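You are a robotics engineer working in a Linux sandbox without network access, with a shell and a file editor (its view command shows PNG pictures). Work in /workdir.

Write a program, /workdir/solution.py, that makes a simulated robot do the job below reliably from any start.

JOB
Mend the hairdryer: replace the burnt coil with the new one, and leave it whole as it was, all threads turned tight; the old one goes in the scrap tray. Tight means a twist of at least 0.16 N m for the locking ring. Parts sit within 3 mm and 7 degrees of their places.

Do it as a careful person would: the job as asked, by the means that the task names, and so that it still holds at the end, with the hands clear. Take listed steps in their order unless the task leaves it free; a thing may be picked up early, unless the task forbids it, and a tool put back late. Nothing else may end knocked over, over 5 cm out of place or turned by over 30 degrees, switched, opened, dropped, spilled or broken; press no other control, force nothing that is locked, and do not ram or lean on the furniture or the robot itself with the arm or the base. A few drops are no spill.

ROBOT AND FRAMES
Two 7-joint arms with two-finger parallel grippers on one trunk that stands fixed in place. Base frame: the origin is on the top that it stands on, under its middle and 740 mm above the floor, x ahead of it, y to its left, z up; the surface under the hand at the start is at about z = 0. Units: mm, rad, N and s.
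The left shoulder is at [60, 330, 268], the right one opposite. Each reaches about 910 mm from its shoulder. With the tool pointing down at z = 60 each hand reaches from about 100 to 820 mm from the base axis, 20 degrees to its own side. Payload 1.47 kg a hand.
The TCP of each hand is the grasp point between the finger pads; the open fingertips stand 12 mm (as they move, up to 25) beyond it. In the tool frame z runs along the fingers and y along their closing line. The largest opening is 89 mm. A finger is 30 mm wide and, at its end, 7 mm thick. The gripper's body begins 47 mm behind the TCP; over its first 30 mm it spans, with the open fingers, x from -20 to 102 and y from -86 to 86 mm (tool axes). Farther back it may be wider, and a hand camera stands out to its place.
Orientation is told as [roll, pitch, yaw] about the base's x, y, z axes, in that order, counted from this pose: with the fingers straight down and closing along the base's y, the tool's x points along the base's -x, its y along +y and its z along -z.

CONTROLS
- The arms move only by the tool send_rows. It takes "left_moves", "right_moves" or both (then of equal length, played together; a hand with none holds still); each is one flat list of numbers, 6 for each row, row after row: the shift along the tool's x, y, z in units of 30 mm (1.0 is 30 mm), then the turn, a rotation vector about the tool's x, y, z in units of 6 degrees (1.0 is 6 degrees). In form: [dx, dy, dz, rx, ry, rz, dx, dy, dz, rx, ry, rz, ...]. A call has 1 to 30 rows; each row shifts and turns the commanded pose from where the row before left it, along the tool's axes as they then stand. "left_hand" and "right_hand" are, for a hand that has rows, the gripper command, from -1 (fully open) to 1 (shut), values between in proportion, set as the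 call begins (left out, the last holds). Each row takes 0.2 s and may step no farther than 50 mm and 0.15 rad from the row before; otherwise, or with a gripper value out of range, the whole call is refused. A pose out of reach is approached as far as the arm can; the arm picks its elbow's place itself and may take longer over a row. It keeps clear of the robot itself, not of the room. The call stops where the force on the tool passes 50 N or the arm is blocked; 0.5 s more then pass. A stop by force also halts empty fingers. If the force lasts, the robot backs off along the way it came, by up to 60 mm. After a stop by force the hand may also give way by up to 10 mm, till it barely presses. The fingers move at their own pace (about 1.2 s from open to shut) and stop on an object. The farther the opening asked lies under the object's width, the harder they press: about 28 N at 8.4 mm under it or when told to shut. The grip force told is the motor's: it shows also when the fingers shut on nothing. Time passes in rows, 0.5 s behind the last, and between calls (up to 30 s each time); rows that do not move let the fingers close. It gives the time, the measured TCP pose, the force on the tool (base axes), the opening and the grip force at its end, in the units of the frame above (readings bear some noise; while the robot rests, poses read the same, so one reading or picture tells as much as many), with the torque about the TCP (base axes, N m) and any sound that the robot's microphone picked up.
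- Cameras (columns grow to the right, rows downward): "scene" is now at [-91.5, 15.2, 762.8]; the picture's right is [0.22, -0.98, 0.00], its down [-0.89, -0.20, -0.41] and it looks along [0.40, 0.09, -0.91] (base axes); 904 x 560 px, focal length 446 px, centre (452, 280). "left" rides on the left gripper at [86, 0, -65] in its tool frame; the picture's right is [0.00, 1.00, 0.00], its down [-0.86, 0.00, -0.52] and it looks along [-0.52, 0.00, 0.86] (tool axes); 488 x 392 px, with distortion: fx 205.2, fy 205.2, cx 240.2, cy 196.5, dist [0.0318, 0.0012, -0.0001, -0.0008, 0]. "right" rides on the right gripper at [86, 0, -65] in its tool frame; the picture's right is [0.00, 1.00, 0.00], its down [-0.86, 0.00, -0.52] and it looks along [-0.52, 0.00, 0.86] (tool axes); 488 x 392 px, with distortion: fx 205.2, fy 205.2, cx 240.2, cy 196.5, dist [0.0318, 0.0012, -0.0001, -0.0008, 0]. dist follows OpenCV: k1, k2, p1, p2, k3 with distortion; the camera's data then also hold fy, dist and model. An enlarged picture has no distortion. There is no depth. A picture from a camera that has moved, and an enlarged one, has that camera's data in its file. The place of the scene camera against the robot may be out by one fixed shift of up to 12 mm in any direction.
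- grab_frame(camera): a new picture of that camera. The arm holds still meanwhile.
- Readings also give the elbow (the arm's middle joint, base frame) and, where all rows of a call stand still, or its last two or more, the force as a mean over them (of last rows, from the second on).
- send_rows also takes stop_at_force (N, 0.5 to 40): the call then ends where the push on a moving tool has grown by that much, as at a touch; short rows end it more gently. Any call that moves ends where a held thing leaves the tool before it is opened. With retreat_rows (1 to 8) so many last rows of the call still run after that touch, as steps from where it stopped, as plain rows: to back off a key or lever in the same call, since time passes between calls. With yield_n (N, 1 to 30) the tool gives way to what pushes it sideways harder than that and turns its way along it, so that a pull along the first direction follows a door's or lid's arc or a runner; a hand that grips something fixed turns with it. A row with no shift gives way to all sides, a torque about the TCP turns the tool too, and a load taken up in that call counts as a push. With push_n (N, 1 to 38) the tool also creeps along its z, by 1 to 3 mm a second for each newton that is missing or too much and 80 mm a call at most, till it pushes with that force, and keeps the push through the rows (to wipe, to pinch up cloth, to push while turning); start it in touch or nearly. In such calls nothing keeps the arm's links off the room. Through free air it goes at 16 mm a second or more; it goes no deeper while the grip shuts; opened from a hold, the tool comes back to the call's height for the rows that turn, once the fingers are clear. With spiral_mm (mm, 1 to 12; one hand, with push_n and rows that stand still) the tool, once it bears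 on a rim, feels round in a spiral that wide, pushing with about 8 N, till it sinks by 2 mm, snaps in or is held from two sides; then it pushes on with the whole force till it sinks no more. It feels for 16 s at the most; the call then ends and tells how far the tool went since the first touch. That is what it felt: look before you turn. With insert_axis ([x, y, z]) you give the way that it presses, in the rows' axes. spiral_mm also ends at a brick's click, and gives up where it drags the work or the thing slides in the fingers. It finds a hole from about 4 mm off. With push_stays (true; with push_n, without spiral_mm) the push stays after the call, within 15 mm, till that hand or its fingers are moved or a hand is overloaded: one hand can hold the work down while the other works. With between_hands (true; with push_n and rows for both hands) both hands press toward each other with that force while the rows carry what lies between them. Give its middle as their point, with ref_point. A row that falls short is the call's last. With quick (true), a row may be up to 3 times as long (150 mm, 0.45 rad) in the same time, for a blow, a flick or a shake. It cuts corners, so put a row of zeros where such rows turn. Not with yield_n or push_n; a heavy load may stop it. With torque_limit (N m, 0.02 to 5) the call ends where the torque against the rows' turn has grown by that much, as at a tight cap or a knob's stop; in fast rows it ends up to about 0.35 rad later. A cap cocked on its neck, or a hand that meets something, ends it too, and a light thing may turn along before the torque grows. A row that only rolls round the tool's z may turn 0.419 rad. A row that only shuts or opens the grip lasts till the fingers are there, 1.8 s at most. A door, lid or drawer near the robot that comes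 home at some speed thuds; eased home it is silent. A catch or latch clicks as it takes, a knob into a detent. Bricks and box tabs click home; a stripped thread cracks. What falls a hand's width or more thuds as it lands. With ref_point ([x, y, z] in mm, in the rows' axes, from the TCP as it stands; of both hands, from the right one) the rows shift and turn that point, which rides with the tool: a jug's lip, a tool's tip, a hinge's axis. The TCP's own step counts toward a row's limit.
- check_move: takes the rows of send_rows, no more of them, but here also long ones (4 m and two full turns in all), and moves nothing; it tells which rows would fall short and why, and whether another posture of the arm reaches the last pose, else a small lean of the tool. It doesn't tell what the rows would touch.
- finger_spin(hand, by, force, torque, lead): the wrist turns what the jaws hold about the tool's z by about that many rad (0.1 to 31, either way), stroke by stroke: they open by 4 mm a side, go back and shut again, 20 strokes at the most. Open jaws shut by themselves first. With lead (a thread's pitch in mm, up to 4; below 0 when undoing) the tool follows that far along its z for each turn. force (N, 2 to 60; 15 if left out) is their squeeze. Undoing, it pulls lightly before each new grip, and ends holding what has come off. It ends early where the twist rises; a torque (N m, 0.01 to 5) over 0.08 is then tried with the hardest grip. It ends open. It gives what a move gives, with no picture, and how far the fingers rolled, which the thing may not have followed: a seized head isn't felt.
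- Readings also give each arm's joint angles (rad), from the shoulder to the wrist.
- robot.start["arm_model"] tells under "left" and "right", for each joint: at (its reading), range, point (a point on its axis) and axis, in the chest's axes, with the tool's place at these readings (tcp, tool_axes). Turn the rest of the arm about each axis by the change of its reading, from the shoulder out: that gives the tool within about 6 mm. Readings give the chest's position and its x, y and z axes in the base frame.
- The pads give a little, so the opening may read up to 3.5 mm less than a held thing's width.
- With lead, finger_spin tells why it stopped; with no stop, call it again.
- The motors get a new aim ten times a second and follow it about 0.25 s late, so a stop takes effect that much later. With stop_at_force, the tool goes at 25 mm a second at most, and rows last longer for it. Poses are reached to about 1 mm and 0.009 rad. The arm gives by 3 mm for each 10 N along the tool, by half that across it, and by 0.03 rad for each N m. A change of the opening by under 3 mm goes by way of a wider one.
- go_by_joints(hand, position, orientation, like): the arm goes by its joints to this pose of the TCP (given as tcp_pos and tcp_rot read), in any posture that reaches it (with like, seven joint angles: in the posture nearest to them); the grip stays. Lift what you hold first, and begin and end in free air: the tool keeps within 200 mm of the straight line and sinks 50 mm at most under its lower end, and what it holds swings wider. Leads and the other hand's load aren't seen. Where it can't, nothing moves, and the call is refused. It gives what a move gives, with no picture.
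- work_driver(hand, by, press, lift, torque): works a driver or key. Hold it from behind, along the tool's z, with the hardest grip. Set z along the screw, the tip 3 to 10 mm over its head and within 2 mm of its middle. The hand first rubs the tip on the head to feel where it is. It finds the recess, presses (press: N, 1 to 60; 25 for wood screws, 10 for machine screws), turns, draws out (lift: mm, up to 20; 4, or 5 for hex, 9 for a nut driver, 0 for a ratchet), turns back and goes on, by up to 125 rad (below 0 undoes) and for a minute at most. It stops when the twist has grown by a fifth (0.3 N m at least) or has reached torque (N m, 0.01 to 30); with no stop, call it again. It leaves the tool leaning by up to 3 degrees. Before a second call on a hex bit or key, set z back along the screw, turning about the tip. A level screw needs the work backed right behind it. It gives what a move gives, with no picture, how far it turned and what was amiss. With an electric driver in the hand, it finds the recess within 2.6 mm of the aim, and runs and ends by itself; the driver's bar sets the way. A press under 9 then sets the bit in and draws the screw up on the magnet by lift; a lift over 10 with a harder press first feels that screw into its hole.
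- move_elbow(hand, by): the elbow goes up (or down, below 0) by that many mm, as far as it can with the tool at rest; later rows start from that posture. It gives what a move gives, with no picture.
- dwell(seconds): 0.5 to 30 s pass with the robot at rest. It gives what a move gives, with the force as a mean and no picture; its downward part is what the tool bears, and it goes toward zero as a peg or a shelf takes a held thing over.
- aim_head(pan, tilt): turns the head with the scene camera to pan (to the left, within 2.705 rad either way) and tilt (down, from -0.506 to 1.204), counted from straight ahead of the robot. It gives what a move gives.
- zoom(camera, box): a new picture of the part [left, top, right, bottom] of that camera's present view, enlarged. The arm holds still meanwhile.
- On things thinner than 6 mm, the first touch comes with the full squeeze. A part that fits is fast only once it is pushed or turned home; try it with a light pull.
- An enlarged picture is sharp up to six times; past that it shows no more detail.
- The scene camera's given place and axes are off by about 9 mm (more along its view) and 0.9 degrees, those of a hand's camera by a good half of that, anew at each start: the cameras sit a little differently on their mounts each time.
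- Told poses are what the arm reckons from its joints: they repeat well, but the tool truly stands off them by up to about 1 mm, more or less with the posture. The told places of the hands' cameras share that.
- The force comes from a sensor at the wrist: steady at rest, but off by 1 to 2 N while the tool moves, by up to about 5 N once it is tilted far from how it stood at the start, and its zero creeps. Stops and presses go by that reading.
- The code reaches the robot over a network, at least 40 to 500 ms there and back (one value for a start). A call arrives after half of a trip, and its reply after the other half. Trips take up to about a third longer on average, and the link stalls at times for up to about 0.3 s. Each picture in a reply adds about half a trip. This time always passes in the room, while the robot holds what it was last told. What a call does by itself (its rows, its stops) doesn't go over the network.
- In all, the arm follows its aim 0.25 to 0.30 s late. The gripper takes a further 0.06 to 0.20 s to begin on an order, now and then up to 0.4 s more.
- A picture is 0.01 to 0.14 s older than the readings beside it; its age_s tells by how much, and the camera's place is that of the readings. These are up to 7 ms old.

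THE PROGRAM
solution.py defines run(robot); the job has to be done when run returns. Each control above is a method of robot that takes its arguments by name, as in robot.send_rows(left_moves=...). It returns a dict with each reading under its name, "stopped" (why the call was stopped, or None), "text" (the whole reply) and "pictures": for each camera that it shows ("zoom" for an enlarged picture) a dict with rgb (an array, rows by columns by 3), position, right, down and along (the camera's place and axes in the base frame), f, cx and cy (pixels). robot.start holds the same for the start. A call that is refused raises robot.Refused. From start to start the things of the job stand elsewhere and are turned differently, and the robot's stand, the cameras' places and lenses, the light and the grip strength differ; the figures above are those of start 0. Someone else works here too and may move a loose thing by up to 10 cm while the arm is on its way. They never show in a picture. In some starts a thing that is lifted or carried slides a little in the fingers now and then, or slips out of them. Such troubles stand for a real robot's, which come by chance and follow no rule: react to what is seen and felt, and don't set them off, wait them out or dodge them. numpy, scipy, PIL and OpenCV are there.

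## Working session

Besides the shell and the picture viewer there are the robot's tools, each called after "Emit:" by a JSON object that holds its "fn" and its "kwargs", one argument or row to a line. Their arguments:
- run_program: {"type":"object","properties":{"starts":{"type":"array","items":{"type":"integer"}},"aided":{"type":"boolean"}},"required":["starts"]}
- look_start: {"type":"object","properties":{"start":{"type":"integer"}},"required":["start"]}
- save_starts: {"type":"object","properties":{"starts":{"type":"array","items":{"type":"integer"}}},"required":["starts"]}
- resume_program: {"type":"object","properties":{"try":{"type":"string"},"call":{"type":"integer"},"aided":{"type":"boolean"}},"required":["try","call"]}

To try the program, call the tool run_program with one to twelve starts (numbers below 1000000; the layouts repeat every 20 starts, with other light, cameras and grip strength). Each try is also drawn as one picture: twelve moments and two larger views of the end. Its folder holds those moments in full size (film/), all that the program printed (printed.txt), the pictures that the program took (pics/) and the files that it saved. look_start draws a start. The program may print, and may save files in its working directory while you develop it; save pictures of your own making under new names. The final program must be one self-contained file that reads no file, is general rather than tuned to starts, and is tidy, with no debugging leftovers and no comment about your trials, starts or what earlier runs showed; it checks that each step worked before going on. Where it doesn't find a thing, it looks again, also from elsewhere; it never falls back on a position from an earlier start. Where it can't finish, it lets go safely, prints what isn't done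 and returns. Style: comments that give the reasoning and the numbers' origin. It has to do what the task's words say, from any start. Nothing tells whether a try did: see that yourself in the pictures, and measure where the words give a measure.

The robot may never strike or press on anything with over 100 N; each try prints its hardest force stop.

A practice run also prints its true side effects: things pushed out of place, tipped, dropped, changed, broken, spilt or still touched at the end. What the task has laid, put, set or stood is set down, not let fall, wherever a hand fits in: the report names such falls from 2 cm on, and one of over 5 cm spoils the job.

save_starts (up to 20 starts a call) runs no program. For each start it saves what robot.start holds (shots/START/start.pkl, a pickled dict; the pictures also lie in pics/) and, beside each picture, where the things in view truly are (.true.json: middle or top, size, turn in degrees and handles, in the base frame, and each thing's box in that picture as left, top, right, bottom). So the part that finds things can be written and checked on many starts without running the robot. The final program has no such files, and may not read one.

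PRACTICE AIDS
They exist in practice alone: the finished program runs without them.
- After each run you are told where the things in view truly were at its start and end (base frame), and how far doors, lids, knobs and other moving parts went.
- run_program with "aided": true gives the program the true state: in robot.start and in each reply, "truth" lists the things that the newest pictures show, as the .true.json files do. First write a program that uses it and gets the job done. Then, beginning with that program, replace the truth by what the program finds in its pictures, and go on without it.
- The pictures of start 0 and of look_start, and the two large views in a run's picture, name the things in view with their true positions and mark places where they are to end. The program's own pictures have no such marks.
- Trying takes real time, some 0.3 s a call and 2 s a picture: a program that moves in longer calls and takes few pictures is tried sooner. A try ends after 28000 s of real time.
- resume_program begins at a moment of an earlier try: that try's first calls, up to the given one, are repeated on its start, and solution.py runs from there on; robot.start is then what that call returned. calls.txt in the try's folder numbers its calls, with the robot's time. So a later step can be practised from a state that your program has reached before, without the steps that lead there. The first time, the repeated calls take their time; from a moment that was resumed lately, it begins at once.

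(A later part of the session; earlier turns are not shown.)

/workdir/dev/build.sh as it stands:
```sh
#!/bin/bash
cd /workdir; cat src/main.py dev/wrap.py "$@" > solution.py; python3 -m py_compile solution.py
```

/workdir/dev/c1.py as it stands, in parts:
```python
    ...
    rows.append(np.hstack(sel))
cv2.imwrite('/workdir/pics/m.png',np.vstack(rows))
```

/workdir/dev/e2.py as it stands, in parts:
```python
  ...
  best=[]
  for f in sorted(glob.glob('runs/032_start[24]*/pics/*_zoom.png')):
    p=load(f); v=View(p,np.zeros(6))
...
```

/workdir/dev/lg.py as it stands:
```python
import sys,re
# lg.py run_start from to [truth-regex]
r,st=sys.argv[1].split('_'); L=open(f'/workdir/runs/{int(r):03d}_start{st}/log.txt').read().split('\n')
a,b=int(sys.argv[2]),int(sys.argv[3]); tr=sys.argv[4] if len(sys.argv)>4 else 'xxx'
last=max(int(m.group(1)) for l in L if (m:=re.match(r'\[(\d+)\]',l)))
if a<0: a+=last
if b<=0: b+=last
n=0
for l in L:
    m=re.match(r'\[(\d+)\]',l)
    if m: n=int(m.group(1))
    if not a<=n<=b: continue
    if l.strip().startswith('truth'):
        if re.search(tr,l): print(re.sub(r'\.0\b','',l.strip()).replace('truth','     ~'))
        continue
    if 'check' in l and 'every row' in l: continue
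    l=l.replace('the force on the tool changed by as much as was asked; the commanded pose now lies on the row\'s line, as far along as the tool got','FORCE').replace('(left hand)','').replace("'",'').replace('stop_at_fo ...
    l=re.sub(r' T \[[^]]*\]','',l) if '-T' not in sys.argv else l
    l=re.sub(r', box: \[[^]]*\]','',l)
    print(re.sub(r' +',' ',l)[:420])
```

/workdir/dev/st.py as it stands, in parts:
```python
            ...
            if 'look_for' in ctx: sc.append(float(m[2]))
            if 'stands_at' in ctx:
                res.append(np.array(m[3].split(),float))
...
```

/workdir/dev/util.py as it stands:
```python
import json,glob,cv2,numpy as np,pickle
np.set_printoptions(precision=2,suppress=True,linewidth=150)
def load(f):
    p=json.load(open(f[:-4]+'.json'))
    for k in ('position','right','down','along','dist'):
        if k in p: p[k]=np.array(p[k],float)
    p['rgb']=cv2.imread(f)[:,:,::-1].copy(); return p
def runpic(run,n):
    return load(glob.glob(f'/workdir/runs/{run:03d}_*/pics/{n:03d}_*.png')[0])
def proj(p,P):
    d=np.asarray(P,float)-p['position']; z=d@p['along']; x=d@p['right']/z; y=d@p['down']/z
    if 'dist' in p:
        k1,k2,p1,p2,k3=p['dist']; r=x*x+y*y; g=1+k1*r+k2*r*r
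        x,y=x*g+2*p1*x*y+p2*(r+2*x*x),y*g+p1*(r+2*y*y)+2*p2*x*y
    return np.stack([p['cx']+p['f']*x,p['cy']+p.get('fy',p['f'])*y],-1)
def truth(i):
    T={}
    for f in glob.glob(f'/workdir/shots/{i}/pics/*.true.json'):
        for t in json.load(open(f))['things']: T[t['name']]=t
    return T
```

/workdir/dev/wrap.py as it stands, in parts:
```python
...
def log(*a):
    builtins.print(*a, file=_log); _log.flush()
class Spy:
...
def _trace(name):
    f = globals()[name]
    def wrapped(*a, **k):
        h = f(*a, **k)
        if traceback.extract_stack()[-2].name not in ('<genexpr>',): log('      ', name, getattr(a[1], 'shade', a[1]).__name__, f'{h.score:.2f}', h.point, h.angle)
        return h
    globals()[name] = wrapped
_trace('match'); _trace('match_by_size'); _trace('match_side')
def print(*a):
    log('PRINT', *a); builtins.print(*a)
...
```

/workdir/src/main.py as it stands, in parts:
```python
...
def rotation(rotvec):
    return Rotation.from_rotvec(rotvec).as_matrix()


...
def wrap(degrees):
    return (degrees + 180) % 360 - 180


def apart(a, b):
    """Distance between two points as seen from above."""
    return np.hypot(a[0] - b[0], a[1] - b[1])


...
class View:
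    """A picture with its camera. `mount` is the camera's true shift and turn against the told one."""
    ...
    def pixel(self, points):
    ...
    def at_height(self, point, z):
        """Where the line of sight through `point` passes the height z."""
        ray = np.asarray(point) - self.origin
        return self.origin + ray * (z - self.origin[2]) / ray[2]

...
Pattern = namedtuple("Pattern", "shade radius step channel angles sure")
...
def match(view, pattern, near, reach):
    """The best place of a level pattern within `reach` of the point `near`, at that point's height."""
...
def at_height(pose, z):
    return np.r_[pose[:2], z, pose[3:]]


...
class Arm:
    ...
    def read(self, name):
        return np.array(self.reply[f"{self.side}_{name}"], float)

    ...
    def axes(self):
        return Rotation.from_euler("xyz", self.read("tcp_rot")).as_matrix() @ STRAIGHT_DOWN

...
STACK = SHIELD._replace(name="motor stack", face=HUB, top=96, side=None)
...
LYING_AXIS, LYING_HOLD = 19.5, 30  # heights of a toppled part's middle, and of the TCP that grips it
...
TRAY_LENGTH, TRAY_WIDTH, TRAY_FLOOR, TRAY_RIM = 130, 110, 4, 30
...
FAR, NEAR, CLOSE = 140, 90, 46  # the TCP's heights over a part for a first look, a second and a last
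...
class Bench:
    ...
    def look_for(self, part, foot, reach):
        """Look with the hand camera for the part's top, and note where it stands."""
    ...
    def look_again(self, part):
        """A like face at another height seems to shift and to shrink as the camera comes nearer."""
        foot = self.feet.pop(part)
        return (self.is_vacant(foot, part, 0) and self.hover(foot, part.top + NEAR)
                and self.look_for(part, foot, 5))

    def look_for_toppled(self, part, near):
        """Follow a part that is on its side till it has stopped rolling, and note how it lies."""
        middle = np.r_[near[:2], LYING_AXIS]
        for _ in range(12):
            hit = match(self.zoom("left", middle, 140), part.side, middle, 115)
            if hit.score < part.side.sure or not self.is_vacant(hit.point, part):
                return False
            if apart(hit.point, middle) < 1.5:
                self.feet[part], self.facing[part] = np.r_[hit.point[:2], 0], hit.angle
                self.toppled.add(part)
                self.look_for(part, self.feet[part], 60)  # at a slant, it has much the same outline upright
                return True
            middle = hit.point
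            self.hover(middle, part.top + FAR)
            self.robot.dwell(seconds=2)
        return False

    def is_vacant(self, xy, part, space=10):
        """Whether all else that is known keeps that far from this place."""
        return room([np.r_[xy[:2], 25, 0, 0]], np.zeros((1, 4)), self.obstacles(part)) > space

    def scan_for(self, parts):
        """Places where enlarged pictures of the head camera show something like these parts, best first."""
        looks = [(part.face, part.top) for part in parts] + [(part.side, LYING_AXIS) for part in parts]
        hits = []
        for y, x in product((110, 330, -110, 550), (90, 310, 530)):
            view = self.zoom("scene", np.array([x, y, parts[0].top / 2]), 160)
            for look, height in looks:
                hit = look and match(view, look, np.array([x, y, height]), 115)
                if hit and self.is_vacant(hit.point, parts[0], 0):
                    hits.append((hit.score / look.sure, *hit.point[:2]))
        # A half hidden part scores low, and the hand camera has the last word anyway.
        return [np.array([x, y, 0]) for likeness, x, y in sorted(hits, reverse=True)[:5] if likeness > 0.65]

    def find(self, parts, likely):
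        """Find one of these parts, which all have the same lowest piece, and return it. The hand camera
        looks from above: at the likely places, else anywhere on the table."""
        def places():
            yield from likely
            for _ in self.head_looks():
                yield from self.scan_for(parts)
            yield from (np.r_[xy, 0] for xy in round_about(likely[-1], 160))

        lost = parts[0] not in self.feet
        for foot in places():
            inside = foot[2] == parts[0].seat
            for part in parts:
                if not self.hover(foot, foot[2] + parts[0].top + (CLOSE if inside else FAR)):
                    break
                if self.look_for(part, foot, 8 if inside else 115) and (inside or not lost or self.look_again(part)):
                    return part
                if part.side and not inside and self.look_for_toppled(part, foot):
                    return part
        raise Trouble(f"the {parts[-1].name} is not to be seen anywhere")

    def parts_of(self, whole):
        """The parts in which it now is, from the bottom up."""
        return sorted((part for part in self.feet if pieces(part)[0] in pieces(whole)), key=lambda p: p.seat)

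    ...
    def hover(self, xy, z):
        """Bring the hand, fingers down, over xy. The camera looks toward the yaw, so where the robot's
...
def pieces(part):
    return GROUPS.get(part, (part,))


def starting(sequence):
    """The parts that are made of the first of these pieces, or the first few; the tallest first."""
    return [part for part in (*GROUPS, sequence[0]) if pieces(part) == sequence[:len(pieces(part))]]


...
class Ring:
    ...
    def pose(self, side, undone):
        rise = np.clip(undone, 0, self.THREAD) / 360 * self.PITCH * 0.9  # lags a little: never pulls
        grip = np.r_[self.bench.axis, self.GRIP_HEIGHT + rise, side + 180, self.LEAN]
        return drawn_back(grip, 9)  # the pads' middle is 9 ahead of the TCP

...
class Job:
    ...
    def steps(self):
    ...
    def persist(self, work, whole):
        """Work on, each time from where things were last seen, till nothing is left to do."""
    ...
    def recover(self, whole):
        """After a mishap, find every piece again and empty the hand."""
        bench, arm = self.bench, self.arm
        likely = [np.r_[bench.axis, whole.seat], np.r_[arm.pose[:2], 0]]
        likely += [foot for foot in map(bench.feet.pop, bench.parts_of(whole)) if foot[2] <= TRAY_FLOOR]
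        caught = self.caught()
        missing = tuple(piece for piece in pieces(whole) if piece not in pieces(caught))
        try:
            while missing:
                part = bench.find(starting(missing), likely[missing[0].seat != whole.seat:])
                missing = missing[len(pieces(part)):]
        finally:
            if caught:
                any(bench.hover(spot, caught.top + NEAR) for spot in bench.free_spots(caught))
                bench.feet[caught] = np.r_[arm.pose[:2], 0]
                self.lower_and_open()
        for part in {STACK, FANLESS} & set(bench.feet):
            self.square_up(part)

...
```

```bash
cd /workdir && cat > dev/ed.py <<'E'
s=open('/workdir/src/main.py').read()
def rep(a,b):
    global s
    assert s.count(a)==1,(s.count(a),a)
    s=s.replace(a,b)
def cut(a,b,new):
    global s
    assert s.count(a)==1,(s.count(a),a)
    i=s.index(a); j=s.index(b,i)
    s=s[:i]+new+s[j:]
def save(): open('/workdir/src/main.py','w').write(s)
E
python3 - <<'E'
exec(open('dev/ed.py').read())
rep('''        return (self.is_vacant(foot, part, 0) and self.hover(foot, part.top + NEAR)
                and self.look_for(part, foot, 5))
''','''        return self.hover(foot, part.top + NEAR) and self.look_for(part, foot, 5)
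''')
rep('''                self.feet[part], self.facing[part] = np.r_[hit.point[:2], 0], hit.angle
                self.toppled.add(part)
                self.look_for(part, self.feet[part], 60)  # at a slant, it has much the same outline upright
                return True
''','''                foot = np.r_[hit.point[:2], 0]
                # Seen at a slant, an upright part has much the same outline; its top tells them apart.
                if not (self.look_for(part, foot, 60) and self.look_again(part)):
                    self.feet[part], self.facing[part] = foot, hit.angle
                    self.toppled.add(part)
                return True
''')
rep('''                if hit and self.is_vacant(hit.point, parts[0], 0):''','''                if hit and (height != LYING_AXIS or self.is_vacant(hit.point, parts[0])):''')
rep('''        lost = parts[0] not in self.feet
''','''        expected = parts[0] in self.feet and parts[0] not in self.toppled
''')
rep('''                if self.look_for(part, foot, 8 if inside else 115) and (inside or not lost or self.look_again(part)):
''','''                seen = self.look_for(part, foot, 8 if inside else 115)
                if seen and (inside or expected or self.look_again(part)):
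''')
rep('''        likely = [np.r_[bench.axis, whole.seat], np.r_[arm.pose[:2], 0]]
        likely += [foot for foot in map(bench.feet.pop, bench.parts_of(whole)) if foot[2] <= TRAY_FLOOR]
''','''        likely = [np.r_[arm.pose[:2], 0]]
        likely += [foot for foot in map(bench.feet.pop, bench.parts_of(whole)) if foot[2] <= TRAY_FLOOR]
        seat = [np.r_[bench.axis, whole.seat]]
''')
rep('''                part = bench.find(starting(missing), likely[missing[0].seat != whole.seat:])
                missing = missing[len(pieces(part)):]
''','''                part = bench.find(starting(missing), seat + likely)
                missing, seat = missing[len(pieces(part)):], []
''')
save()
s=open('dev/wrap.py').read()
s=s.replace("""        if traceback.extract_stack()[-2].name not in ('<genexpr>',): log('      ', name, getattr(a[1], 'shade', a[1]).__name__, f'{h.score:.2f}', h.point, h.angle)""",
"""        if traceback.extract_stack()[-2].name not in ('<genexpr>',): log('      ', name, next((k for k, v in globals().items() if v is a[1]), 'other'), f'{h.score:.2f}', h.point, h.angle)""").replace("; _trace('match_side')","")
open('dev/wrap.py','w').write(s)
s=open('dev/st.py').read().replace("if 'stands_at' in ctx:","if re.search('(fit|close_up)/look_for',ctx):")
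open('dev/st.py','w').write(s)
E
cat > dev/t8.py <<'E'


# ---- test: let the carried stack fall on purpose somewhere on its way, and see the program recover
class Dropper:
    """Opens the jaws for a moment once the held part has gone a given distance."""
    def __init__(s, r):
        s._r = r; s.start = r.start; s.Refused = r.Refused; s.job = None; s.left = None; s.wide = 3; s.lifted = False
    def __getattr__(s, name): return getattr(s._r, name)
    def send_rows(s, **kw):
        if s.left is not None and s.job.bench.held and 'left_hand' not in kw and 'push_n' not in kw:
            m = kw['left_moves']; pos, axes = s.job.arm.aim
            for k in range(0, len(m), 6):
                pos = pos + axes @ m[k:k + 3] * 30; axes = axes @ rotation(np.radians(np.array(m[k + 3:k + 6]) * 6))
                s.left -= np.linalg.norm(m[k:k + 3]) * 30
                if s.left < 0:
                    s.left = None
                    r = s._r.send_rows(**{**kw, 'left_moves': m[:k + 6]})
                    if r['stopped']: return r
                    arm = s.job.arm
                    log('TEST drop', s.job.bench.held.name, 'at', pos.round(), 'wide', s.wide)
                    s._r.send_rows(left_moves=[0.] * 6, left_hand=1 - 2 * (arm.gap + s.wide) / 89)
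                    r = s._r.send_rows(left_moves=[0.] * 6, left_hand=1 - 2 * arm.gap_asked / 89)
                    log('TEST   gap', r['left_finger_gap'])
                    return s._r.send_rows(**{**kw, 'left_moves': m[k + 6:]}) if m[k + 6:] else r
        return s._r.send_rows(**kw)
def _state(robot, names=('heat shield', 'fan motor', 'fan wheel')):
    T = {t['name']: t for c in ('scene', 'left') for t in robot._r._r.grab_frame(camera=c).get('truth', [])}
    return ' '.join(f"{k[-6:]}{[round(v) for v in T[k]['centre']]}t{T[k]['tilt']}" for k in names if k in T)
def _test(robot):
    job = robot.job = Job(robot); bench, arm = job.bench, job.arm
    for name, step in job.steps()[:6]: step()
    rng = np.random.default_rng(int(robot.start['pictures']['scene']['rgb'].sum()) % 9973)
    recover = job.recover
    def told(whole):
        log('TEST   fell', _state(robot)); recover(whole)
        log('TEST   found', [(p.name, bench.feet[p].round().tolist(), p in bench.toppled) for p in bench.parts_of(whole)], _state(robot))
    job.recover = told
    for k in range(ROUNDS):
        work = job.fit if k % 2 == 0 else job.set_aside
        if work == job.set_aside:
            for p in bench.parts_of(STACK): del bench.feet[p]
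            bench.feet[STACK] = np.r_[bench.axis, 49]
        whole = STACK in bench.feet
        robot.left = rng.uniform(15, 330) if whole else None; robot.wide = rng.choice(WIDE)
        log('TEST', k, work.__name__, robot.left)
        t = arm.reply['clock']
        try: job.persist(work, STACK)
        finally: log('TEST   ->', round(arm.reply['clock'] - t), 's', _state(robot))
ROUNDS, WIDE = 5, [3]
def run(robot):
    try: _test(Dropper(Spy(robot)))
    except Exception:
        log(traceback.format_exc()); builtins.print(traceback.format_exc()[-150:])
E
bash dev/build.sh dev/t8.py; awk 'length>115{print FILENAME": "FNR": "length}' src/main.py
```

```text
(no output)
```

Emit:
{"fn": "run_program", "kwargs": {
  "starts": [3,7,8,9],
  "aided": true
}}

```text
start 3: the program ran to its end; ended at 466 s after 469 calls; force stops 0; side effects: none; picture: runs/040_start3/film.png
truly, at the start (base frame, mm): coil middle [278.0, 34.0, 27.0], turned 180.0 degrees; rear shell middle [385.0, 209.0, 114.0], turned -135.0 degrees; locking ring middle [385.0, 209.0, 74.0], turned -135.0 degrees; scrap top [166.0, -110.0, 4.0], turned -135.0 degrees; jam pot middle [421.0, 513.0, 18.0], turned -149.0 degrees; leaflet middle [588.0, -21.0, 133.0], turned -148.0 degrees; scrap tray middle [166.0, -110.0, 15.0], turned -135.0 degrees
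truly, at the end (base frame, mm): coil middle [385.0, 209.0, 72.0], turned -136.0 degrees; heat shield middle [476.0, 152.0, 28.0], turned -118.0 degrees; fan motor middle [531.0, 156.0, 19.0], turned -98.0 degrees; fan wheel middle [552.0, 153.0, 18.0], turned -97.0 degrees; rear shell middle [436.0, 318.0, 39.0], turned -135.0 degrees; locking ring middle [437.0, 318.0, 9.0], turned -44.0 degrees; burnt coil middle [168.0, -111.0, 31.0], turned -135.0 degrees; scrap top [166.0, -110.0, 4.0], turned -135.0 degrees; leaflet middle [588.0, -21.0, 133.0], turned -148.0 degrees
Once more: the motor stack slipped from the fingers.
py", line 732, in find
    raise Trouble(f"the {parts[-1].name} is not to be seen anywhere")
<run_path>.Trouble: the motor is not to be seen anywhere

start 7: the program ran to its end; ended at 525 s after 290 calls; force stops 0; side effects: none; picture: runs/040_start7/film.png
truly, at the start (base frame, mm): coil middle [263.0, 186.0, 27.0], turned -51.0 degrees; rear shell middle [385.0, 209.0, 114.0], turned -135.0 degrees; locking ring middle [385.0, 209.0, 74.0], turned -135.0 degrees; scrap top [166.0, -110.0, 4.0], turned -135.0 degrees; leaflet middle [476.0, -91.0, 133.0], turned -132.0 degrees; jam pot middle [421.0, 513.0, 18.0], turned -149.0 degrees
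truly, at the end (base frame, mm): heat shield middle [386.0, 207.0, 77.0], turned -132.0 degrees; fan motor middle [385.0, 207.0, 123.0], turned -128.0 degrees; fan wheel middle [335.0, 319.0, 8.0], turned -157.0 degrees; rear shell middle [455.0, 307.0, 39.0], turned -135.0 degrees; locking ring middle [455.0, 307.0, 9.0], turned -133.0 degrees; burnt coil middle [167.0, -111.0, 31.0], turned -135.0 degrees; scrap top [166.0, -110.0, 4.0], turned -135.0 degrees; leaflet middle [476.0, -91.0, 133.0], turned -132.0 degrees; jam pot middle [421.0, 513.0, 18.0], turned -149.0 degrees
Once more: the motor stack slipped from the fingers.
Once more: the motor stack slipped from the fingers.
lution.py", line 1193, in line_up
    raise Trouble(f"the {part.name} is out of reach")
<run_path>.Trouble: the shield with the motor is out of reach

start 8: the program ran to its end; ended at 649 s after 496 calls; force stops 0; side effects: none; picture: runs/040_start8/film.png
truly, at the start (base frame, mm): coil middle [200.0, 126.0, 27.0], turned -122.0 degrees; rear shell middle [421.0, 244.0, 114.0], turned -135.0 degrees; locking ring middle [421.0, 244.0, 74.0], turned -135.0 degrees; scrap top [202.0, -74.0, 4.0], turned -135.0 degrees; leaflet middle [510.0, -51.0, 133.0], turned -144.0 degrees; jam pot middle [456.0, 548.0, 18.0], turned -149.0 degrees; scrap tray middle [202.0, -74.0, 15.0], turned -135.0 degrees
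truly, at the end (base frame, mm): coil middle [421.0, 244.0, 72.0], turned -137.0 degrees; heat shield middle [509.0, 212.0, 21.0], turned -133.0 degrees; fan motor middle [569.0, 148.0, 22.0], turned -138.0 degrees; fan wheel middle [601.0, 138.0, 20.0], turned -126.0 degrees; rear shell middle [472.0, 353.0, 39.0], turned -135.0 degrees; locking ring middle [473.0, 352.0, 9.0], turned -48.0 degrees; burnt coil middle [201.0, -75.0, 31.0], turned -135.0 degrees; scrap top [202.0, -74.0, 4.0], turned -135.0 degrees; leaflet middle [510.0, -51.0, 133.0], turned -144.0 degrees
Once more: the new coil is no longer where it was.
Once more: the motor stack slipped from the fingers.
py", line 732, in find
    raise Trouble(f"the {parts[-1].name} is not to be seen anywhere")
<run_path>.Trouble: the motor is not to be seen anywhere

start 9: the program ran to its end; ended at 492 s after 446 calls; force stops 0; side effects: none; picture: runs/040_start9/film.png
truly, at the start (base frame, mm): coil middle [375.0, -10.0, 27.0], turned 11.0 degrees; rear shell middle [350.0, 173.0, 114.0], turned -135.0 degrees; locking ring middle [350.0, 173.0, 74.0], turned -135.0 degrees; scrap top [131.0, -145.0, 4.0], turned -135.0 degrees; leaflet middle [510.0, -178.0, 133.0], turned -135.0 degrees; scrap tray middle [131.0, -145.0, 15.0], turned -135.0 degrees; jam pot middle [385.0, 477.0, 18.0], turned -149.0 degrees
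truly, at the end (base frame, mm): coil middle [351.0, 173.0, 72.0], turned 43.0 degrees; heat shield middle [428.0, 153.0, 28.0], turned -131.0 degrees; fan motor middle [427.0, 153.0, 74.0], turned -133.0 degrees; fan wheel middle [295.0, 280.0, 8.0], turned -120.0 degrees; rear shell middle [417.0, 273.0, 39.0], turned -135.0 degrees; locking ring middle [416.0, 273.0, 9.0], turned -46.0 degrees; burnt coil middle [133.0, -147.0, 31.0], turned -135.0 degrees; scrap top [131.0, -145.0, 4.0], turned -135.0 degrees; jam pot middle [385.0, 477.0, 18.0], turned -149.0 degrees
Once more: the motor stack slipped from the fingers.
ine 732, in find
    raise Trouble(f"the {parts[-1].name} is not to be seen anywhere")
<run_path>.Trouble: the heat shield is not to be seen anywhere
```

```bash
cd /workdir; grep -h "^TEST\|^PRINT" runs/040_*/log.txt | cut -c1-300; cat > dev/after.sh <<'E'
# after.sh RUN_START k n : log from the k-th deliberate drop on, n calls
r=${1%_*}; s=${1#*_}; f=/workdir/runs/$(printf %03d $((10#$r)))_start$s/log.txt
a=$(awk -v k=$2 '/^\[[0-9]+\]/{match($0,/[0-9]+/); n=substr($0,RSTART,RLENGTH)} /^TEST drop/{if(++c==k){print n; exit}}' $f)
python3 /workdir/dev/lg.py $1 $((a+${4:-0})) $((a+$3)) | grep -v "check " | cut -c1-${W:-190}
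E
bash dev/after.sh 40_9 1 60
```

```text
TEST 0 fit 205.87272351032198
TEST drop motor stack at [401. 204. 195.] wide 3
TEST   gap 29.9
PRINT Once more: the motor stack slipped from the fingers.
TEST   fell shield[476, 152, 28]t180  motor[531, 156, 19]t94  wheel[552, 153, 18]t90
TEST   -> 176 s shield[476, 152, 28]t180  motor[531, 156, 19]t94  wheel[552, 153, 18]t90
TEST 0 fit 276.955256115062
TEST drop motor stack at [386. 209. 142.] wide 3
TEST   gap 37.2
PRINT Once more: the motor stack slipped from the fingers.
TEST   fell shield[386, 208, 77]t0  motor[385, 207, 123]t0  wheel[386, 207, 138]t1
TEST   found [('shield with the motor', [385.0, 208.0, 49.0], False), ('fan', [335.0, 318.0, 0.0], False)] shield[386, 208, 77]t0  motor[385, 207, 123]t0  wheel[333, 317, 8]t0
TEST   -> 100 s shield[386, 208, 77]t0  motor[385, 207, 123]t0  wheel[385, 207, 138]t0
TEST 1 set_aside 28.954142406782942
TEST drop motor stack at [385. 208. 136.] wide 3
TEST   gap 37.6
PRINT Once more: the motor stack slipped from the fingers.
TEST   fell shield[386, 207, 77]t0  motor[385, 207, 123]t0  wheel[385, 208, 175]t0
TEST   found [('shield with the motor', [385.0, 208.0, 49.0], False), ('fan', [335.0, 318.0, 0.0], False)] shield[386, 207, 77]t0  motor[385, 207, 123]t0  wheel[335, 319, 8]t0
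TEST   -> 87 s shield[386, 207, 77]t0  motor[385, 207, 123]t0  wheel[335, 319, 8]t0
PRINT Once more: the new coil is no longer where it was.
TEST 0 fit 131.1579628197989
TEST drop motor stack at [486. 227. 165.] wide 3
TEST   gap 30.1
PRINT Once more: the motor stack slipped from the fingers.
TEST   fell shield[509, 212, 21]t90  motor[569, 148, 22]t83  wheel[601, 138, 20]t120
TEST   -> 279 s shield[509, 212, 21]t90  motor[569, 148, 22]t83  wheel[601, 138, 20]t120
TEST 0 fit 94.0059791882541
TEST drop motor stack at [427. 153. 118.] wide 3
TEST   gap 36.5
PRINT Once more: the motor stack slipped from the fingers.
TEST   fell shield[428, 153, 28]t0  motor[427, 153, 74]t0  wheel[349, 174, 147]t0
TEST   -> 200 s shield[428, 153, 28]t0  motor[427, 153, 74]t0  wheel[295, 280, 8]t0
[195] approach/go/send_rows n=4 t=305.9 [426.7 152.2 117.7] [ 0.1 0.1 155.5] F [0.1, 0.1, -1.3] gap 40.5 19.9 
TEST drop motor stack at [427. 153. 118.] wide 3
[196] approach/go/send_rows n=1 {g: np.float64(0.02)} t=307.3 [427. 152.4 118. ] [ 0.1 0. 155.5] F [-0.2, 0.2, -0.4] gap 43.5 0.0 
[197] approach/go/send_rows n=1 {g: 0.33} t=308.5 [427. 152.4 118. ] [ 0.1 0. 155.5] F [-0.2, 0.4, -0.3] gap 36.5 13.7 
TEST gap 36.5
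[198] approach/go/send_rows n=8 t=310.8 [350.1 173.8 176.4] [ 0.1 0. 155.5] F [0.0, 0.2, -0.4] gap 36.5 13.4 
PRINT Once more: the motor stack slipped from the fingers.
TEST fell shield[428, 153, 28]t0 motor[427, 153, 74]t0 wheel[349, 174, 147]t0
[200] hover/go/send_rows n=3 t=312.4 [349.7 172.8 191.5] [ 0.1 0.2 151.7] F [-0.2, 0.3, -0.3] gap 36.5 13.1 
[201] zoom find/look_for/zoom {left}
 match MOTOR_TOP 0.24 [356.44 166.83 146. ] 0
[203] hover/go/send_rows n=1 t=313.6 [349.7 172.9 191.4] [ 0.1 0.2 151.8] F [0.0, 0.4, -0.2] gap 36.5 14.0 
[204] zoom find/look_for/zoom {left}
 match MOUTH 0.35 [358.56 167.42 104. ] 0
[206] hover/go/send_rows n=3 t=315.1 [350.2 172.9 236.9] [ -0.3 -0.1 151.3] F [0.1, 0.3, -0.6] gap 36.5 13.3 
[207] zoom find/look_for/zoom {left}
 match MOTOR_TOP 0.55 [425.02 153.36 97. ] 0
[209] hover/go/send_rows n=1 t=316.3 [350.1 172.8 236.7] [ -0.3 -0.1 151.3] F [-0.1, 0.3, -0.5] gap 36.5 13.4 
[210] zoom find/look_for/zoom {left}
 match MOUTH 0.49 [336.7 180.46 55. ] 0
[211] zoom find/look_for_toppled/zoom {left}
 match SHIELD_SIDE 0.70 [335.63 180.98 19.5 ] 147
[213] hover/go/send_rows n=5 t=318.9 [467. 145.4 236.8] [ 0.1 -0.1 155.4] F [-0.4, 0.1, -0.4] gap 36.5 13.8 
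[214] zoom find/look_for/zoom {left}
 match MOTOR_TOP 0.65 [428.19 152.1 97. ] 0
[216] hover/go/send_rows n=1 t=320.1 [466.7 145.6 236.9] [ 0.1 -0.1 155.4] F [-0.3, 0.2, -0.4] gap 36.5 13.3 
[217] zoom find/look_for/zoom {left}
 match MOUTH 0.33 [440.34 146.83 55. ] 0
[218] zoom find/look_for_toppled/zoom {left}
 match SHIELD_SIDE 0.67 [418.85 155.1 19.5 ] 156
[220] travel/go/send_rows n=14 t=324.5 [368.8 400.1 349.2] [ 0. 0.3 -134.9] F [0.0, 0.4, -0.4] gap 36.5 13.2 
[221] find/places/head_looks n=0 {pan: 0.22, tilt: 1.15} t=325.6 [369.1 399.8 349.2] [ 0.1 0.3 -134.9] F [0.1, 0.4, -0.5] gap 36.5 13.5 
[222] grab_frame places/head_looks/picture {scene}
[223] zoom places/scan_for/zoom {scene}
 match MOTOR_TOP 0.31 [104.79 -6.38 97. ] 0
 match MOUTH 0.35 [85.33 11.4 55. ] 0
 match SHIELD_SIDE 0.47 [89.59 -2.69 19.5 ] 93
[224] zoom places/scan_for/zoom {scene}
 match MOTOR_TOP 0.73 [425.17 154.98 97. ] 0
 match MOUTH 0.40 [363.44 172.3 55. ] 0
 match SHIELD_SIDE 0.65 [384.08 184.49 19.5 ] 108
[225] zoom places/scan_for/zoom {scene}
 match MOTOR_TOP 0.73 [425.43 154.95 97. ] 0
 match MOUTH 0.35 [416.16 154.99 55. ] 0
 match SHIELD_SIDE 0.60 [439.21 157.5 19.5 ] 27
[226] zoom places/scan_for/zoom {scene}
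 match MOTOR_TOP 0.46 [ 45.81 245.41 97. ] 0
 match MOUTH 0.38 [ -8.97 272.68 55. ] 0
 match SHIELD_SIDE 0.44 [ 41.11 285.6 19.5 ] 144
[227] zoom places/scan_for/zoom {scene}
 match MOTOR_TOP 0.60 [366.57 245.91 97. ] 0
 match MOUTH 0.35 [343.68 426.61 55. ] 0
 match SHIELD_SIDE 0.59 [402.98 265.21 19.5 ] 117
[228] zoom places/scan_for/zoom {scene}
 match MOTOR_TOP 0.28 [408.37 225.3 97. ] 0
 match MOUTH 0.21 [425.01 277.99 55. ] 0
 match SHIELD_SIDE 0.69 [451.77 291.51 19.5 ] 117
[229] zoom places/scan_for/zoom {scene}
 match MOTOR_TOP 0.46 [ 147.49 -198.29 97. ] 0
 match MOUTH 0.44 [ 146.12 -140.73 55. ] 0
 match SHIELD_SIDE 0.59 [ 133.84 -188.77 19.5 ] 138
[230] zoom places/scan_for/zoom {scene}
 match MOTOR_TOP 0.49 [ 362.09 -185.8 97. ] 0
 match MOUTH 0.38 [ 195.57 -127.06 55. ] 0
 match SHIELD_SIDE 0.60 [ 197.59 -139.55 19.5 ] 48
[231] zoom places/scan_for/zoom {scene}
 match MOTOR_TOP 0.56 [ 410.69 -200.65 97. ] 0
 match MOUTH 0.39 [ 513.51 -205.38 55. ] 0
 match SHIELD_SIDE 0.67 [ 436.53 -165.42 19.5 ] 39
[232] zoom places/scan_for/zoom {scene}
 match MOTOR_TOP 0.45 [-17. 517.46 97. ] 0
 match MOUTH 0.29 [-15.75 511.81 55. ] 0
 match SHIELD_SIDE 0.32 [184.78 627.47 19.5 ] 51
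[233] zoom places/scan_for/zoom {scene}
 match MOTOR_TOP 0.64 [343.24 433.69 97. ] 0
 match MOUTH 0.25 [195.67 529.73 55. ] 0
 match SHIELD_SIDE 0.72 [373.28 462.74 19.5 ] 45
[234] zoom places/scan_for/zoom {scene}
 match MOTOR_TOP 0.66 [628.27 622.28 97. ] 0
 match MOUTH 0.32 [644.97 601.7 55. ] 0
 match SHIELD_SIDE 0.63 [650.47 636.44 19.5 ] 57
[236] hover/go/send_rows n=15 t=340.0 [425.4 154.4 237.7] [ 0.3 0.2 154.7] F [-0.2, 0.4, -0.3] gap 36.5 13.2 
[237] zoom find/look_for/zoom {left}
 match MOTOR_TOP 0.71 [427.05 152.48 97. ] 0
[239] hover/go/send_rows n=3 t=341.8 [427.4 151.8 186.9] [ 0.1 0.1 154.2] F [-0.1, 0.4, -0.4] gap 36.5 13.3 
[240] zoom look_again/look_for/zoom {left}
 match MOTOR_TOP 0.66 [427.49 152.87 97. ] 0
[242] hover/go/send_rows n=4 t=343.6 [425.9 154.6 237.8] [ 0.1 0.1 154.3] F [-0.1, 0.1, -0.4] gap 36.5 13.2 
[243] zoom find/look_for/zoom {left}
 match MOUTH 0.42 [340.55 170.99 55. ] 0
[244] zoom find/look_for_toppled/zoom {left}
 match SHIELD_SIDE 0.68 [422.1 155.44 19.5 ] 159
[246] hover/go/send_rows n=1 t=345.4 [425.8 154.6 237.6] [ 0.1 0.1 154.3] F [-0.2, 0.2, -0.5] gap 36.5 13.3 
[247] zoom find/look_for/zoom {left}
 match MOTOR_TOP 0.71 [427.23 152.52 97. ] 0
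[249] hover/go/send_rows n=3 t=347.1 [426.5 152.5 186.8] [ 0.1 0.1 154.2] F [-0.3, 0.4, -0.3] gap 36.5 13.5 
[250] zoom look_again/look_for/zoom {left}
 match MOTOR_TOP 0.65 [427.33 152.54 97. ] 0
[252] hover/go/send_rows n=4 t=348.9 [425.7 155.2 237.3] [ 0.1 0.1 154.3] F [-0.1, 0.5, -0.4] gap 36.5 13.2 
[253] zoom find/look_for/zoom {left}
 match MOUTH 0.42 [340.33 171.26 55. ] 0
[254] zoom find/look_for_toppled/zoom {left}
 match SHIELD_SIDE 0.68 [421.93 155.6 19.5 ] 159
```

```bash
cd /workdir && cat > dev/ds.py <<'E'
"""Pictures of a run with the truth that was logged beside them."""
import sys,re; sys.path.insert(0,'/workdir/dev')
from util import *
def shots(d):
    d='/workdir/runs/'+d
    L=open(d+'/log.txt').read().split('\n')
    zs=sorted(glob.glob(d+'/pics/*_zoom.png'),key=lambda f:int(f.split('/')[-1].split('_')[0]))
    k=-1; cur=None; out=[]
    for l in L:
        if m:=re.match(r'\[(\d+)\] zoom (\S+) .*camera\': \'(\w+)',l):
            k+=1; cur=dict(n=int(m[1]),ctx=m[2],cam=m[3],f=zs[k] if k<len(zs) else None,truth={},match=[]); out.append(cur)
        elif l.startswith('['): cur=None
        elif cur and (m:=re.match(r'\s+truth (.*?) (\[.*?\]) (\[.*?\]) yaw (\S+) tilt (\S+)',l)): cur['truth'][m[1]]=(np.array(eval(m[2])),eval(m[4]),eval(m[5]))
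        elif cur and l.strip().startswith('match'): cur['match'].append(l.strip())
    return out
def crop(f,P,r,W=320,label=''):
    p=load(f); uv=proj(p,P); d=(np.array(P)-p['position'])@p['along']; h=r*p['f']/d
    H_,W_=p['rgb'].shape[:2]
    if not(0<uv[0]<W_ and 0<uv[1]<H_): return None
    M=np.array([[W/2/h,0,W/2-uv[0]*W/2/h],[0,W/2/h,W/2-uv[1]*W/2/h]])
    im=cv2.warpAffine(p['rgb'],M,(W,W),flags=cv2.INTER_CUBIC)[:,:,::-1].copy()
    cv2.putText(im,label,(4,16),0,0.5,(0,255,255),1); return im
def sheet(ims,cols):
    ims=[i for i in ims if i is not None]
    while len(ims)%cols: ims.append(ims[0]*0)
    cv2.imwrite('/workdir/pics/m.png',np.vstack([np.hstack(ims[k:k+cols]) for k in range(0,len(ims),cols)]))
E
python3 - <<'E'
exec(open('dev/ds.py').read())
ims=[]
for d,ns in (('040_start9',(207,214,224,237,240)),('040_start7',None),('040_start3',None),('040_start8',None)):
    S=shots(d); print(d,len(S),S[-1]['f'])
    c=[s for s in S if 'fan motor' in s['truth'] and any('MOTOR' in m for m in s['match']) and (s['n'] in ns if ns else s['cam']=='left')]
    for s in c[:5]:
        ims.append(crop(s['f'],s['truth']['fan motor'][0],50,label=f"{d[-6:]} {s['n']} "+s['match'][0][6:22]))
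sheet(ims,5)
E
grep -h "MOTOR_TOP" runs/040_start7/log.txt | head -20;  bash dev/after.sh 40_7 1 50 | tail -32;  python3 dev/lg.py 40_7 -8 0 | cut -c1-300
```

```text
040_start9 138 /workdir/runs/040_start9/pics/476_zoom.png
040_start7 44 /workdir/runs/040_start7/pics/327_zoom.png
040_start3 130 /workdir/runs/040_start3/pics/505_zoom.png
040_start8 133 /workdir/runs/040_start8/pics/537_zoom.png
       match MOTOR_TOP 0.73 [385.01 207.85 146.  ] 0
       match MOTOR_TOP 0.77 [385.04 207.97 146.  ] 0
       match MOTOR_TOP 0.63 [385.53 207.09 146.  ] 0
       match MOTOR_TOP 0.32 [87.57 -8.79 97.  ] 0
       match MOTOR_TOP 0.76 [419.8  219.99  97.  ] 0
       match MOTOR_TOP 0.71 [421.32 219.3   97.  ] 0
       match MOTOR_TOP 0.47 [ 34.   252.92  97.  ] 0
       match MOTOR_TOP 0.74 [419.82 221.03  97.  ] 0
       match MOTOR_TOP 0.75 [420.17 220.72  97.  ] 0
       match MOTOR_TOP 0.46 [ 186.54 -149.12   97.  ] 0
       match MOTOR_TOP 0.55 [ 361.41 -147.51   97.  ] 0
       match MOTOR_TOP 0.58 [643.13 -83.63  97.  ] 0
       match MOTOR_TOP 0.44 [ -3.45 532.42  97.  ] 0
       match MOTOR_TOP 0.60 [381.72 475.51  97.  ] 0
       match MOTOR_TOP 0.25 [421.73 469.76  97.  ] 0
       match MOTOR_TOP 0.72 [357.33 210.98  97.  ] 0
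 match HUB 0.69 [333.02 317.94 15. ] 0
[211] line_up/set_gap/send_rows n=1 {g: -0.39} t=411.2 [335.6 318.8 154.5] [ 0.3 0. 137.3] F [0.1, -0.1, -0.2] gap 62.0 0.1 
[213] approach/go/send_rows n=18 t=416.4 [332.3 317.7 61. ] [ 0. -0.2 -122.6] F [0.2, -0.1, -0.3] gap 62.0 0.1 
[215] zoom line_up/look_for/zoom {left}
 match HUB 0.74 [333.06 317.34 15. ] 0
[216] fit/take/send_rows n=1 t=418.6 [333.3 317.5 53.2] [ 0.1 -0.1 -122.5] F [0.2, -0.1, -0.2] gap 62.0 0.0 
[217] fit/take/send_rows n=6 {saf: 5} t=420.8 [333.6 317.8 25.3] [ 0.1 -0.1 -122.6] F [0.3, 0.2, -0.1] gap 62.0 0.0 
[218] take/set_gap/send_rows n=1 {g: 0.39} t=422.5 [333.5 317.8 25.4] [ 0.2 -0.1 -122.6] F [0.2, 0.2, 0.0] gap 38.0 27.7 
[219] fit/take/send_rows n=4 {saf: 12} t=424.3 [333.5 316.8 45.1] [ 0.2 -0.1 -122.6] F [0.0, -0.1, -0.2] gap 38.0 28.0 
[221] approach/go/send_rows n=15 t=428.8 [385.1 208.1 193.5] [ -0.2 0.3 -122.6] F [0.3, 0.0, -0.4] gap 38.0 27.2 
[223] put/lower/send_rows n=15 {saf: 4} t=433.2 [385.3 207.7 155.1] [ 0. -0.1 -122.6] F [0.3, 0.1, 0.7] gap 38.0 27.8 STOP stopped in row 15 : FORCE 
[224] put/set_gap/send_rows n=1 {g: -0.39} t=435.0 [385.3 207.7 155. ] [ 0. -0.1 -122.6] F [0.3, -0.1, -0.2] gap 62.0 0.0 
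[225] fit/put/send_rows n=3 t=436.5 [384.5 207.8 191.1] [ 0.1 -0.1 -122.6] F [0.2, -0.2, -0.5] gap 62.0 0.0 
[226] zoom fit/look_for/zoom {left}
 match HUB 0.74 [384.96 207.32 145. ] 0
TEST -> 100 s shield[386, 208, 77]t0 motor[385, 207, 123]t0 wheel[385, 207, 138]t0
TEST 1 set_aside 28.954142406782942
[228] hover/go/send_rows n=12 t=442.4 [385.5 209. 191.1] [ -0.3 0.1 159.7] F [0.2, -0.3, -0.2] gap 62.0 0.0 
[229] zoom find/look_for/zoom {left}
 match HUB 0.73 [384.72 207.75 145. ] 0
[230] line_up/set_gap/send_rows n=1 {g: -0.46} t=444.7 [385.6 209. 191.2] [ -0.3 0.1 159.8] F [0.1, -0.1, -0.1] gap 65.2 0.0 
[232] approach/go/send_rows n=2 t=446.5 [384.6 207.7 191.4] [ -0.2 -0.1 159.5] F [0.0, -0.1, -0.2] gap 65.2 0.1 
[234] zoom line_up/look_for/zoom {left}
 match HUB 0.73 [384.75 207.51 145. ] 0
[235] set_aside/take/send_rows n=1 t=448.7 [384.1 207.7 182.8] [ -0.2 -0.1 159.5] F [0.1, 0.0, 0.0] gap 65.2 0.1 
[236] set_aside/take/send_rows n=17 {saf: 5} t=453.1 [385.3 207.1 101.7] [ -0.2 -0.1 159.4] F [0.1, -0.2, -0.1] gap 65.2 0.1 
[237] take/set_gap/send_rows n=1 {g: 0.33} t=455.1 [385. 207.3 101.7] [ 0. 0.1 159.5] F [-0.1, 0.1, 0.2] gap 40.8 26.4 
[238] set_aside/take/send_rows n=7 {saf: 12} t=457.4 [384.8 207.8 135.4] [ 0. 0. 159.5] F [-0.1, -0.3, -1.3] gap 40.8 26.7 
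TEST drop motor stack at [385. 208. 136.] wide 3
[239] set_aside/take/send_rows n=1 {g: np.float64(0.02)} t=459.2 [385. 207.7 135.8] [ 0. 0.1 159.5] F [0.4, -0.2, -0.6] gap 43.6 0.0 
[240] set_aside/take/send_rows n=1 {g: 0.33} t=460.8 [384.8 207.6 136.1] [ 0. 0.1 159.5] F [0.3, 0.0, -0.4] gap 37.6 22.0 
TEST gap 37.6
[270] zoom places/scan_for/zoom {scene}
 match MOTOR_TOP 0.55 [ 361.41 -147.51 97. ] 0
[271] zoom places/scan_for/zoom {scene}
 match MOTOR_TOP 0.58 [643.13 -83.63 97. ] 0
[272] zoom places/scan_for/zoom {scene}
 match MOTOR_TOP 0.44 [ -3.45 532.42 97. ] 0
[273] zoom places/scan_for/zoom {scene}
 match MOTOR_TOP 0.60 [381.72 475.51 97. ] 0
[274] zoom places/scan_for/zoom {scene}
 match MOTOR_TOP 0.25 [421.73 469.76 97. ] 0
[276] hover/go/send_rows n=14 t=521.7 [419.8 219.7 237. ] [ -0.2 0. 163.2] F [0.1, 0.2, 0.1] gap 64.8 0.0 
[277] zoom find/look_for/zoom {left}
 match MOTOR_TOP 0.72 [357.33 210.98 97. ] 0
[278] line_up/set_gap/send_rows n=1 {g: -0.46} t=523.7 [419.6 219.9 237.1] [ -0.2 0. 163.2] F [0.3, 0.2, 0.0] gap 64.8 0.0 
TEST -> 87 s shield[386, 207, 77]t0 motor[385, 207, 123]t0 wheel[335, 319, 8]t0
Traceback (most recent call last):
 File "solution.py", line 1463, in run
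 try: _test(Dropper(Spy(robot)))
 ~~~~~^^^^^^^^^^^^^^^^^^^^^
 File "solution.py", line 1459, in _test
 try: job.persist(work, STACK)
 ~~~~~~~~~~~^^^^^^^^^^^^^
 File "solution.py", line 1140, in persist
 if work(whole):
 ~~~~^^^^^^^
 File "solution.py", line 1151, in set_aside
 self.carry(bench.find([part], [bench.feet[part]]), bench.free_spots(part))
 ~~~~~~~~~~^^^^^^^^^^^^^^^^^^^^^^^^^^^^^^^^^^^^^^^^^^^^^^^^^^^^^^^^^^^^^^^^
 File "solution.py", line 1180, in carry
 self.take(part, *(self.line_up(part) if upright else self.line_up_toppled(part)))
 ~~~~~~~~~~~~^^^^^^
 File "solution.py", line 1193, in line_up
 raise Trouble(f"the {part.name} is out of reach")
<run_path>.Trouble: the shield with the motor is out of reach
```

View /workdir/pics/m.png

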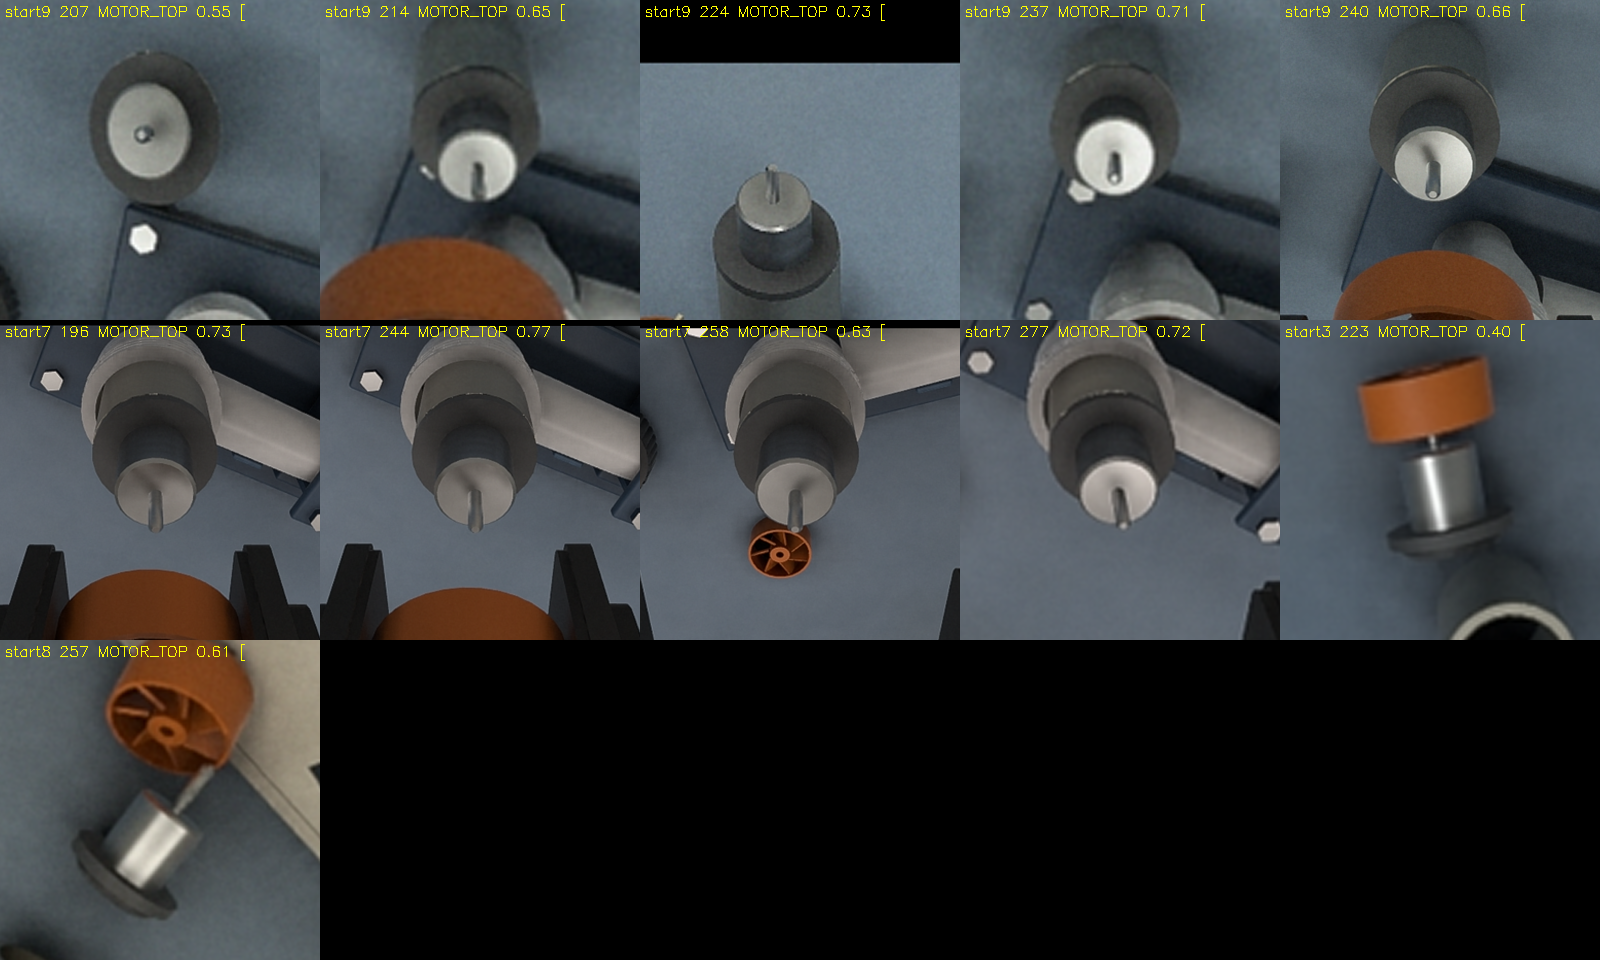

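```bash
cd /workdir && cat > dev/e4.py <<'E'
exec(open('dev/ds.py').read()); exec(open('src/main.py').read())
pos=[];neg=[]
for d in ('040_start9','040_start7','037_start7','037_start8'):
    for s in shots(d):
        T=s['truth']
        if not s['f'] or 'fan motor' not in T or T['fan motor'][2]>3: continue
        c=T['fan motor'][0]
        if 'fan wheel' in T and np.linalg.norm(T['fan wheel'][0]-c)<25: continue
        v=View(load(s['f']),np.zeros(6)); P=c+[0,0,7.]; uv=v.pixel(P)
        if (uv<40).any() or (uv>v.size-40).any(): continue
        pos.append((d[-6:],s['n'],s['cam'],v,P))
for d in ('040_start3','040_start8','039_start64','039_start60'):
    for s in shots(d)[8::2]:
        if not s['f']: continue
        v=View(load(s['f']),np.zeros(6))
        for z in (81,30):
            if v.origin[2]<z+100: continue
            P=v.at_height(v.origin+v.axes@np.r_[(v.size/2-v.centre)/v.focal,1],z); neg.append((d[-6:],s['n'],s['cam'],v,P))
print(len(pos),len(neg))
def hp(sig,c):
    def f(rgb):
        l=np.log(rgb[...,0]+20); return np.clip(l-cv2.GaussianBlur(l,(0,0),sig/0.4),-c,c)
    return f
def mk(r0,r1,r2,r3,hub=np.nan):
    def sh(x,y):
        r=np.hypot(x,y); return np.select([r<1.7,r<r0,r<r1,r<r2,r<r3],[hub,np.nan,1,np.nan,0],np.nan)
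    return sh
def red(rgb): return np.log(rgb[...,0]+20)
V={'A':(mk(3,10.3,10.3,13.5),red),'A8':(mk(7.5,10.3,10.3,13),red),'Ahub':(mk(3,10.3,10.3,13.5,0),red),
   'hp2':(mk(8,10.3,10.3,12.6),hp(2,.1)),'hp2hub':(mk(8,10.3,10.3,12.6,0),hp(2,.1)),'hp3':(mk(7,10.3,10.3,13.5),hp(3,.12)),'hp1.5':(mk(8.5,10.1,10.9,12.5),hp(1.5,.07)),'hp4':(mk(3,10.3,10.3,14,0),hp(4,.15))}
for k,(sh,ch) in V.items():
    p=Pattern(sh,14,0.4,ch,(0,),0)
    a={c:np.array([match(v,p,P,25).score for _,_,cam,v,P in pos if cam==c]) for c in ('left','scene')}
    b={c:np.array([match(v,p,P,90).score for _,_,cam,v,P in neg if cam==c]) for c in ('left','scene')}
    print(k,*[f'| {c} pos {np.percentile(a[c],[0,10,50])} neg {np.percentile(b[c],[50,90,100])}' for c in a])
E
time python3 dev/e4.py
```

```text
108 331
A | left pos [0.38 0.52 0.57] neg [0.52 0.71 0.82] | scene pos [0.5  0.54 0.57] neg [0.49 0.62 0.72]
A8 | left pos [0.34 0.49 0.57] neg [0.42 0.62 0.94] | scene pos [0.51 0.52 0.56] neg [0.41 0.51 0.61]
Ahub | left pos [0.38 0.52 0.57] neg [0.5  0.69 0.79] | scene pos [0.5  0.53 0.56] neg [0.47 0.6  0.68]
hp2 | left pos [0.31 0.33 0.36] neg [0.38 0.51 0.92] | scene pos [0.36 0.39 0.42] neg [0.33 0.44 0.46]
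hp2hub | left pos [0.32 0.34 0.38] neg [0.38 0.48 0.9 ] | scene pos [0.36 0.38 0.41] neg [0.32 0.44 0.46]
hp3 | left pos [0.36 0.41 0.47] neg [0.43 0.6  0.94] | scene pos [0.46 0.48 0.5 ] neg [0.37 0.48 0.54]
hp1.5 | left pos [0.33 0.34 0.37] neg [0.4  0.52 0.91] | scene pos [0.36 0.4  0.43] neg [0.35 0.45 0.5 ]
hp4 | left pos [0.33 0.42 0.48] neg [0.48 0.62 0.76] | scene pos [0.43 0.46 0.5 ] neg [0.39 0.54 0.7 ]
real	1m31.884s
user	1m14.527s
sys	0m21.881s
```

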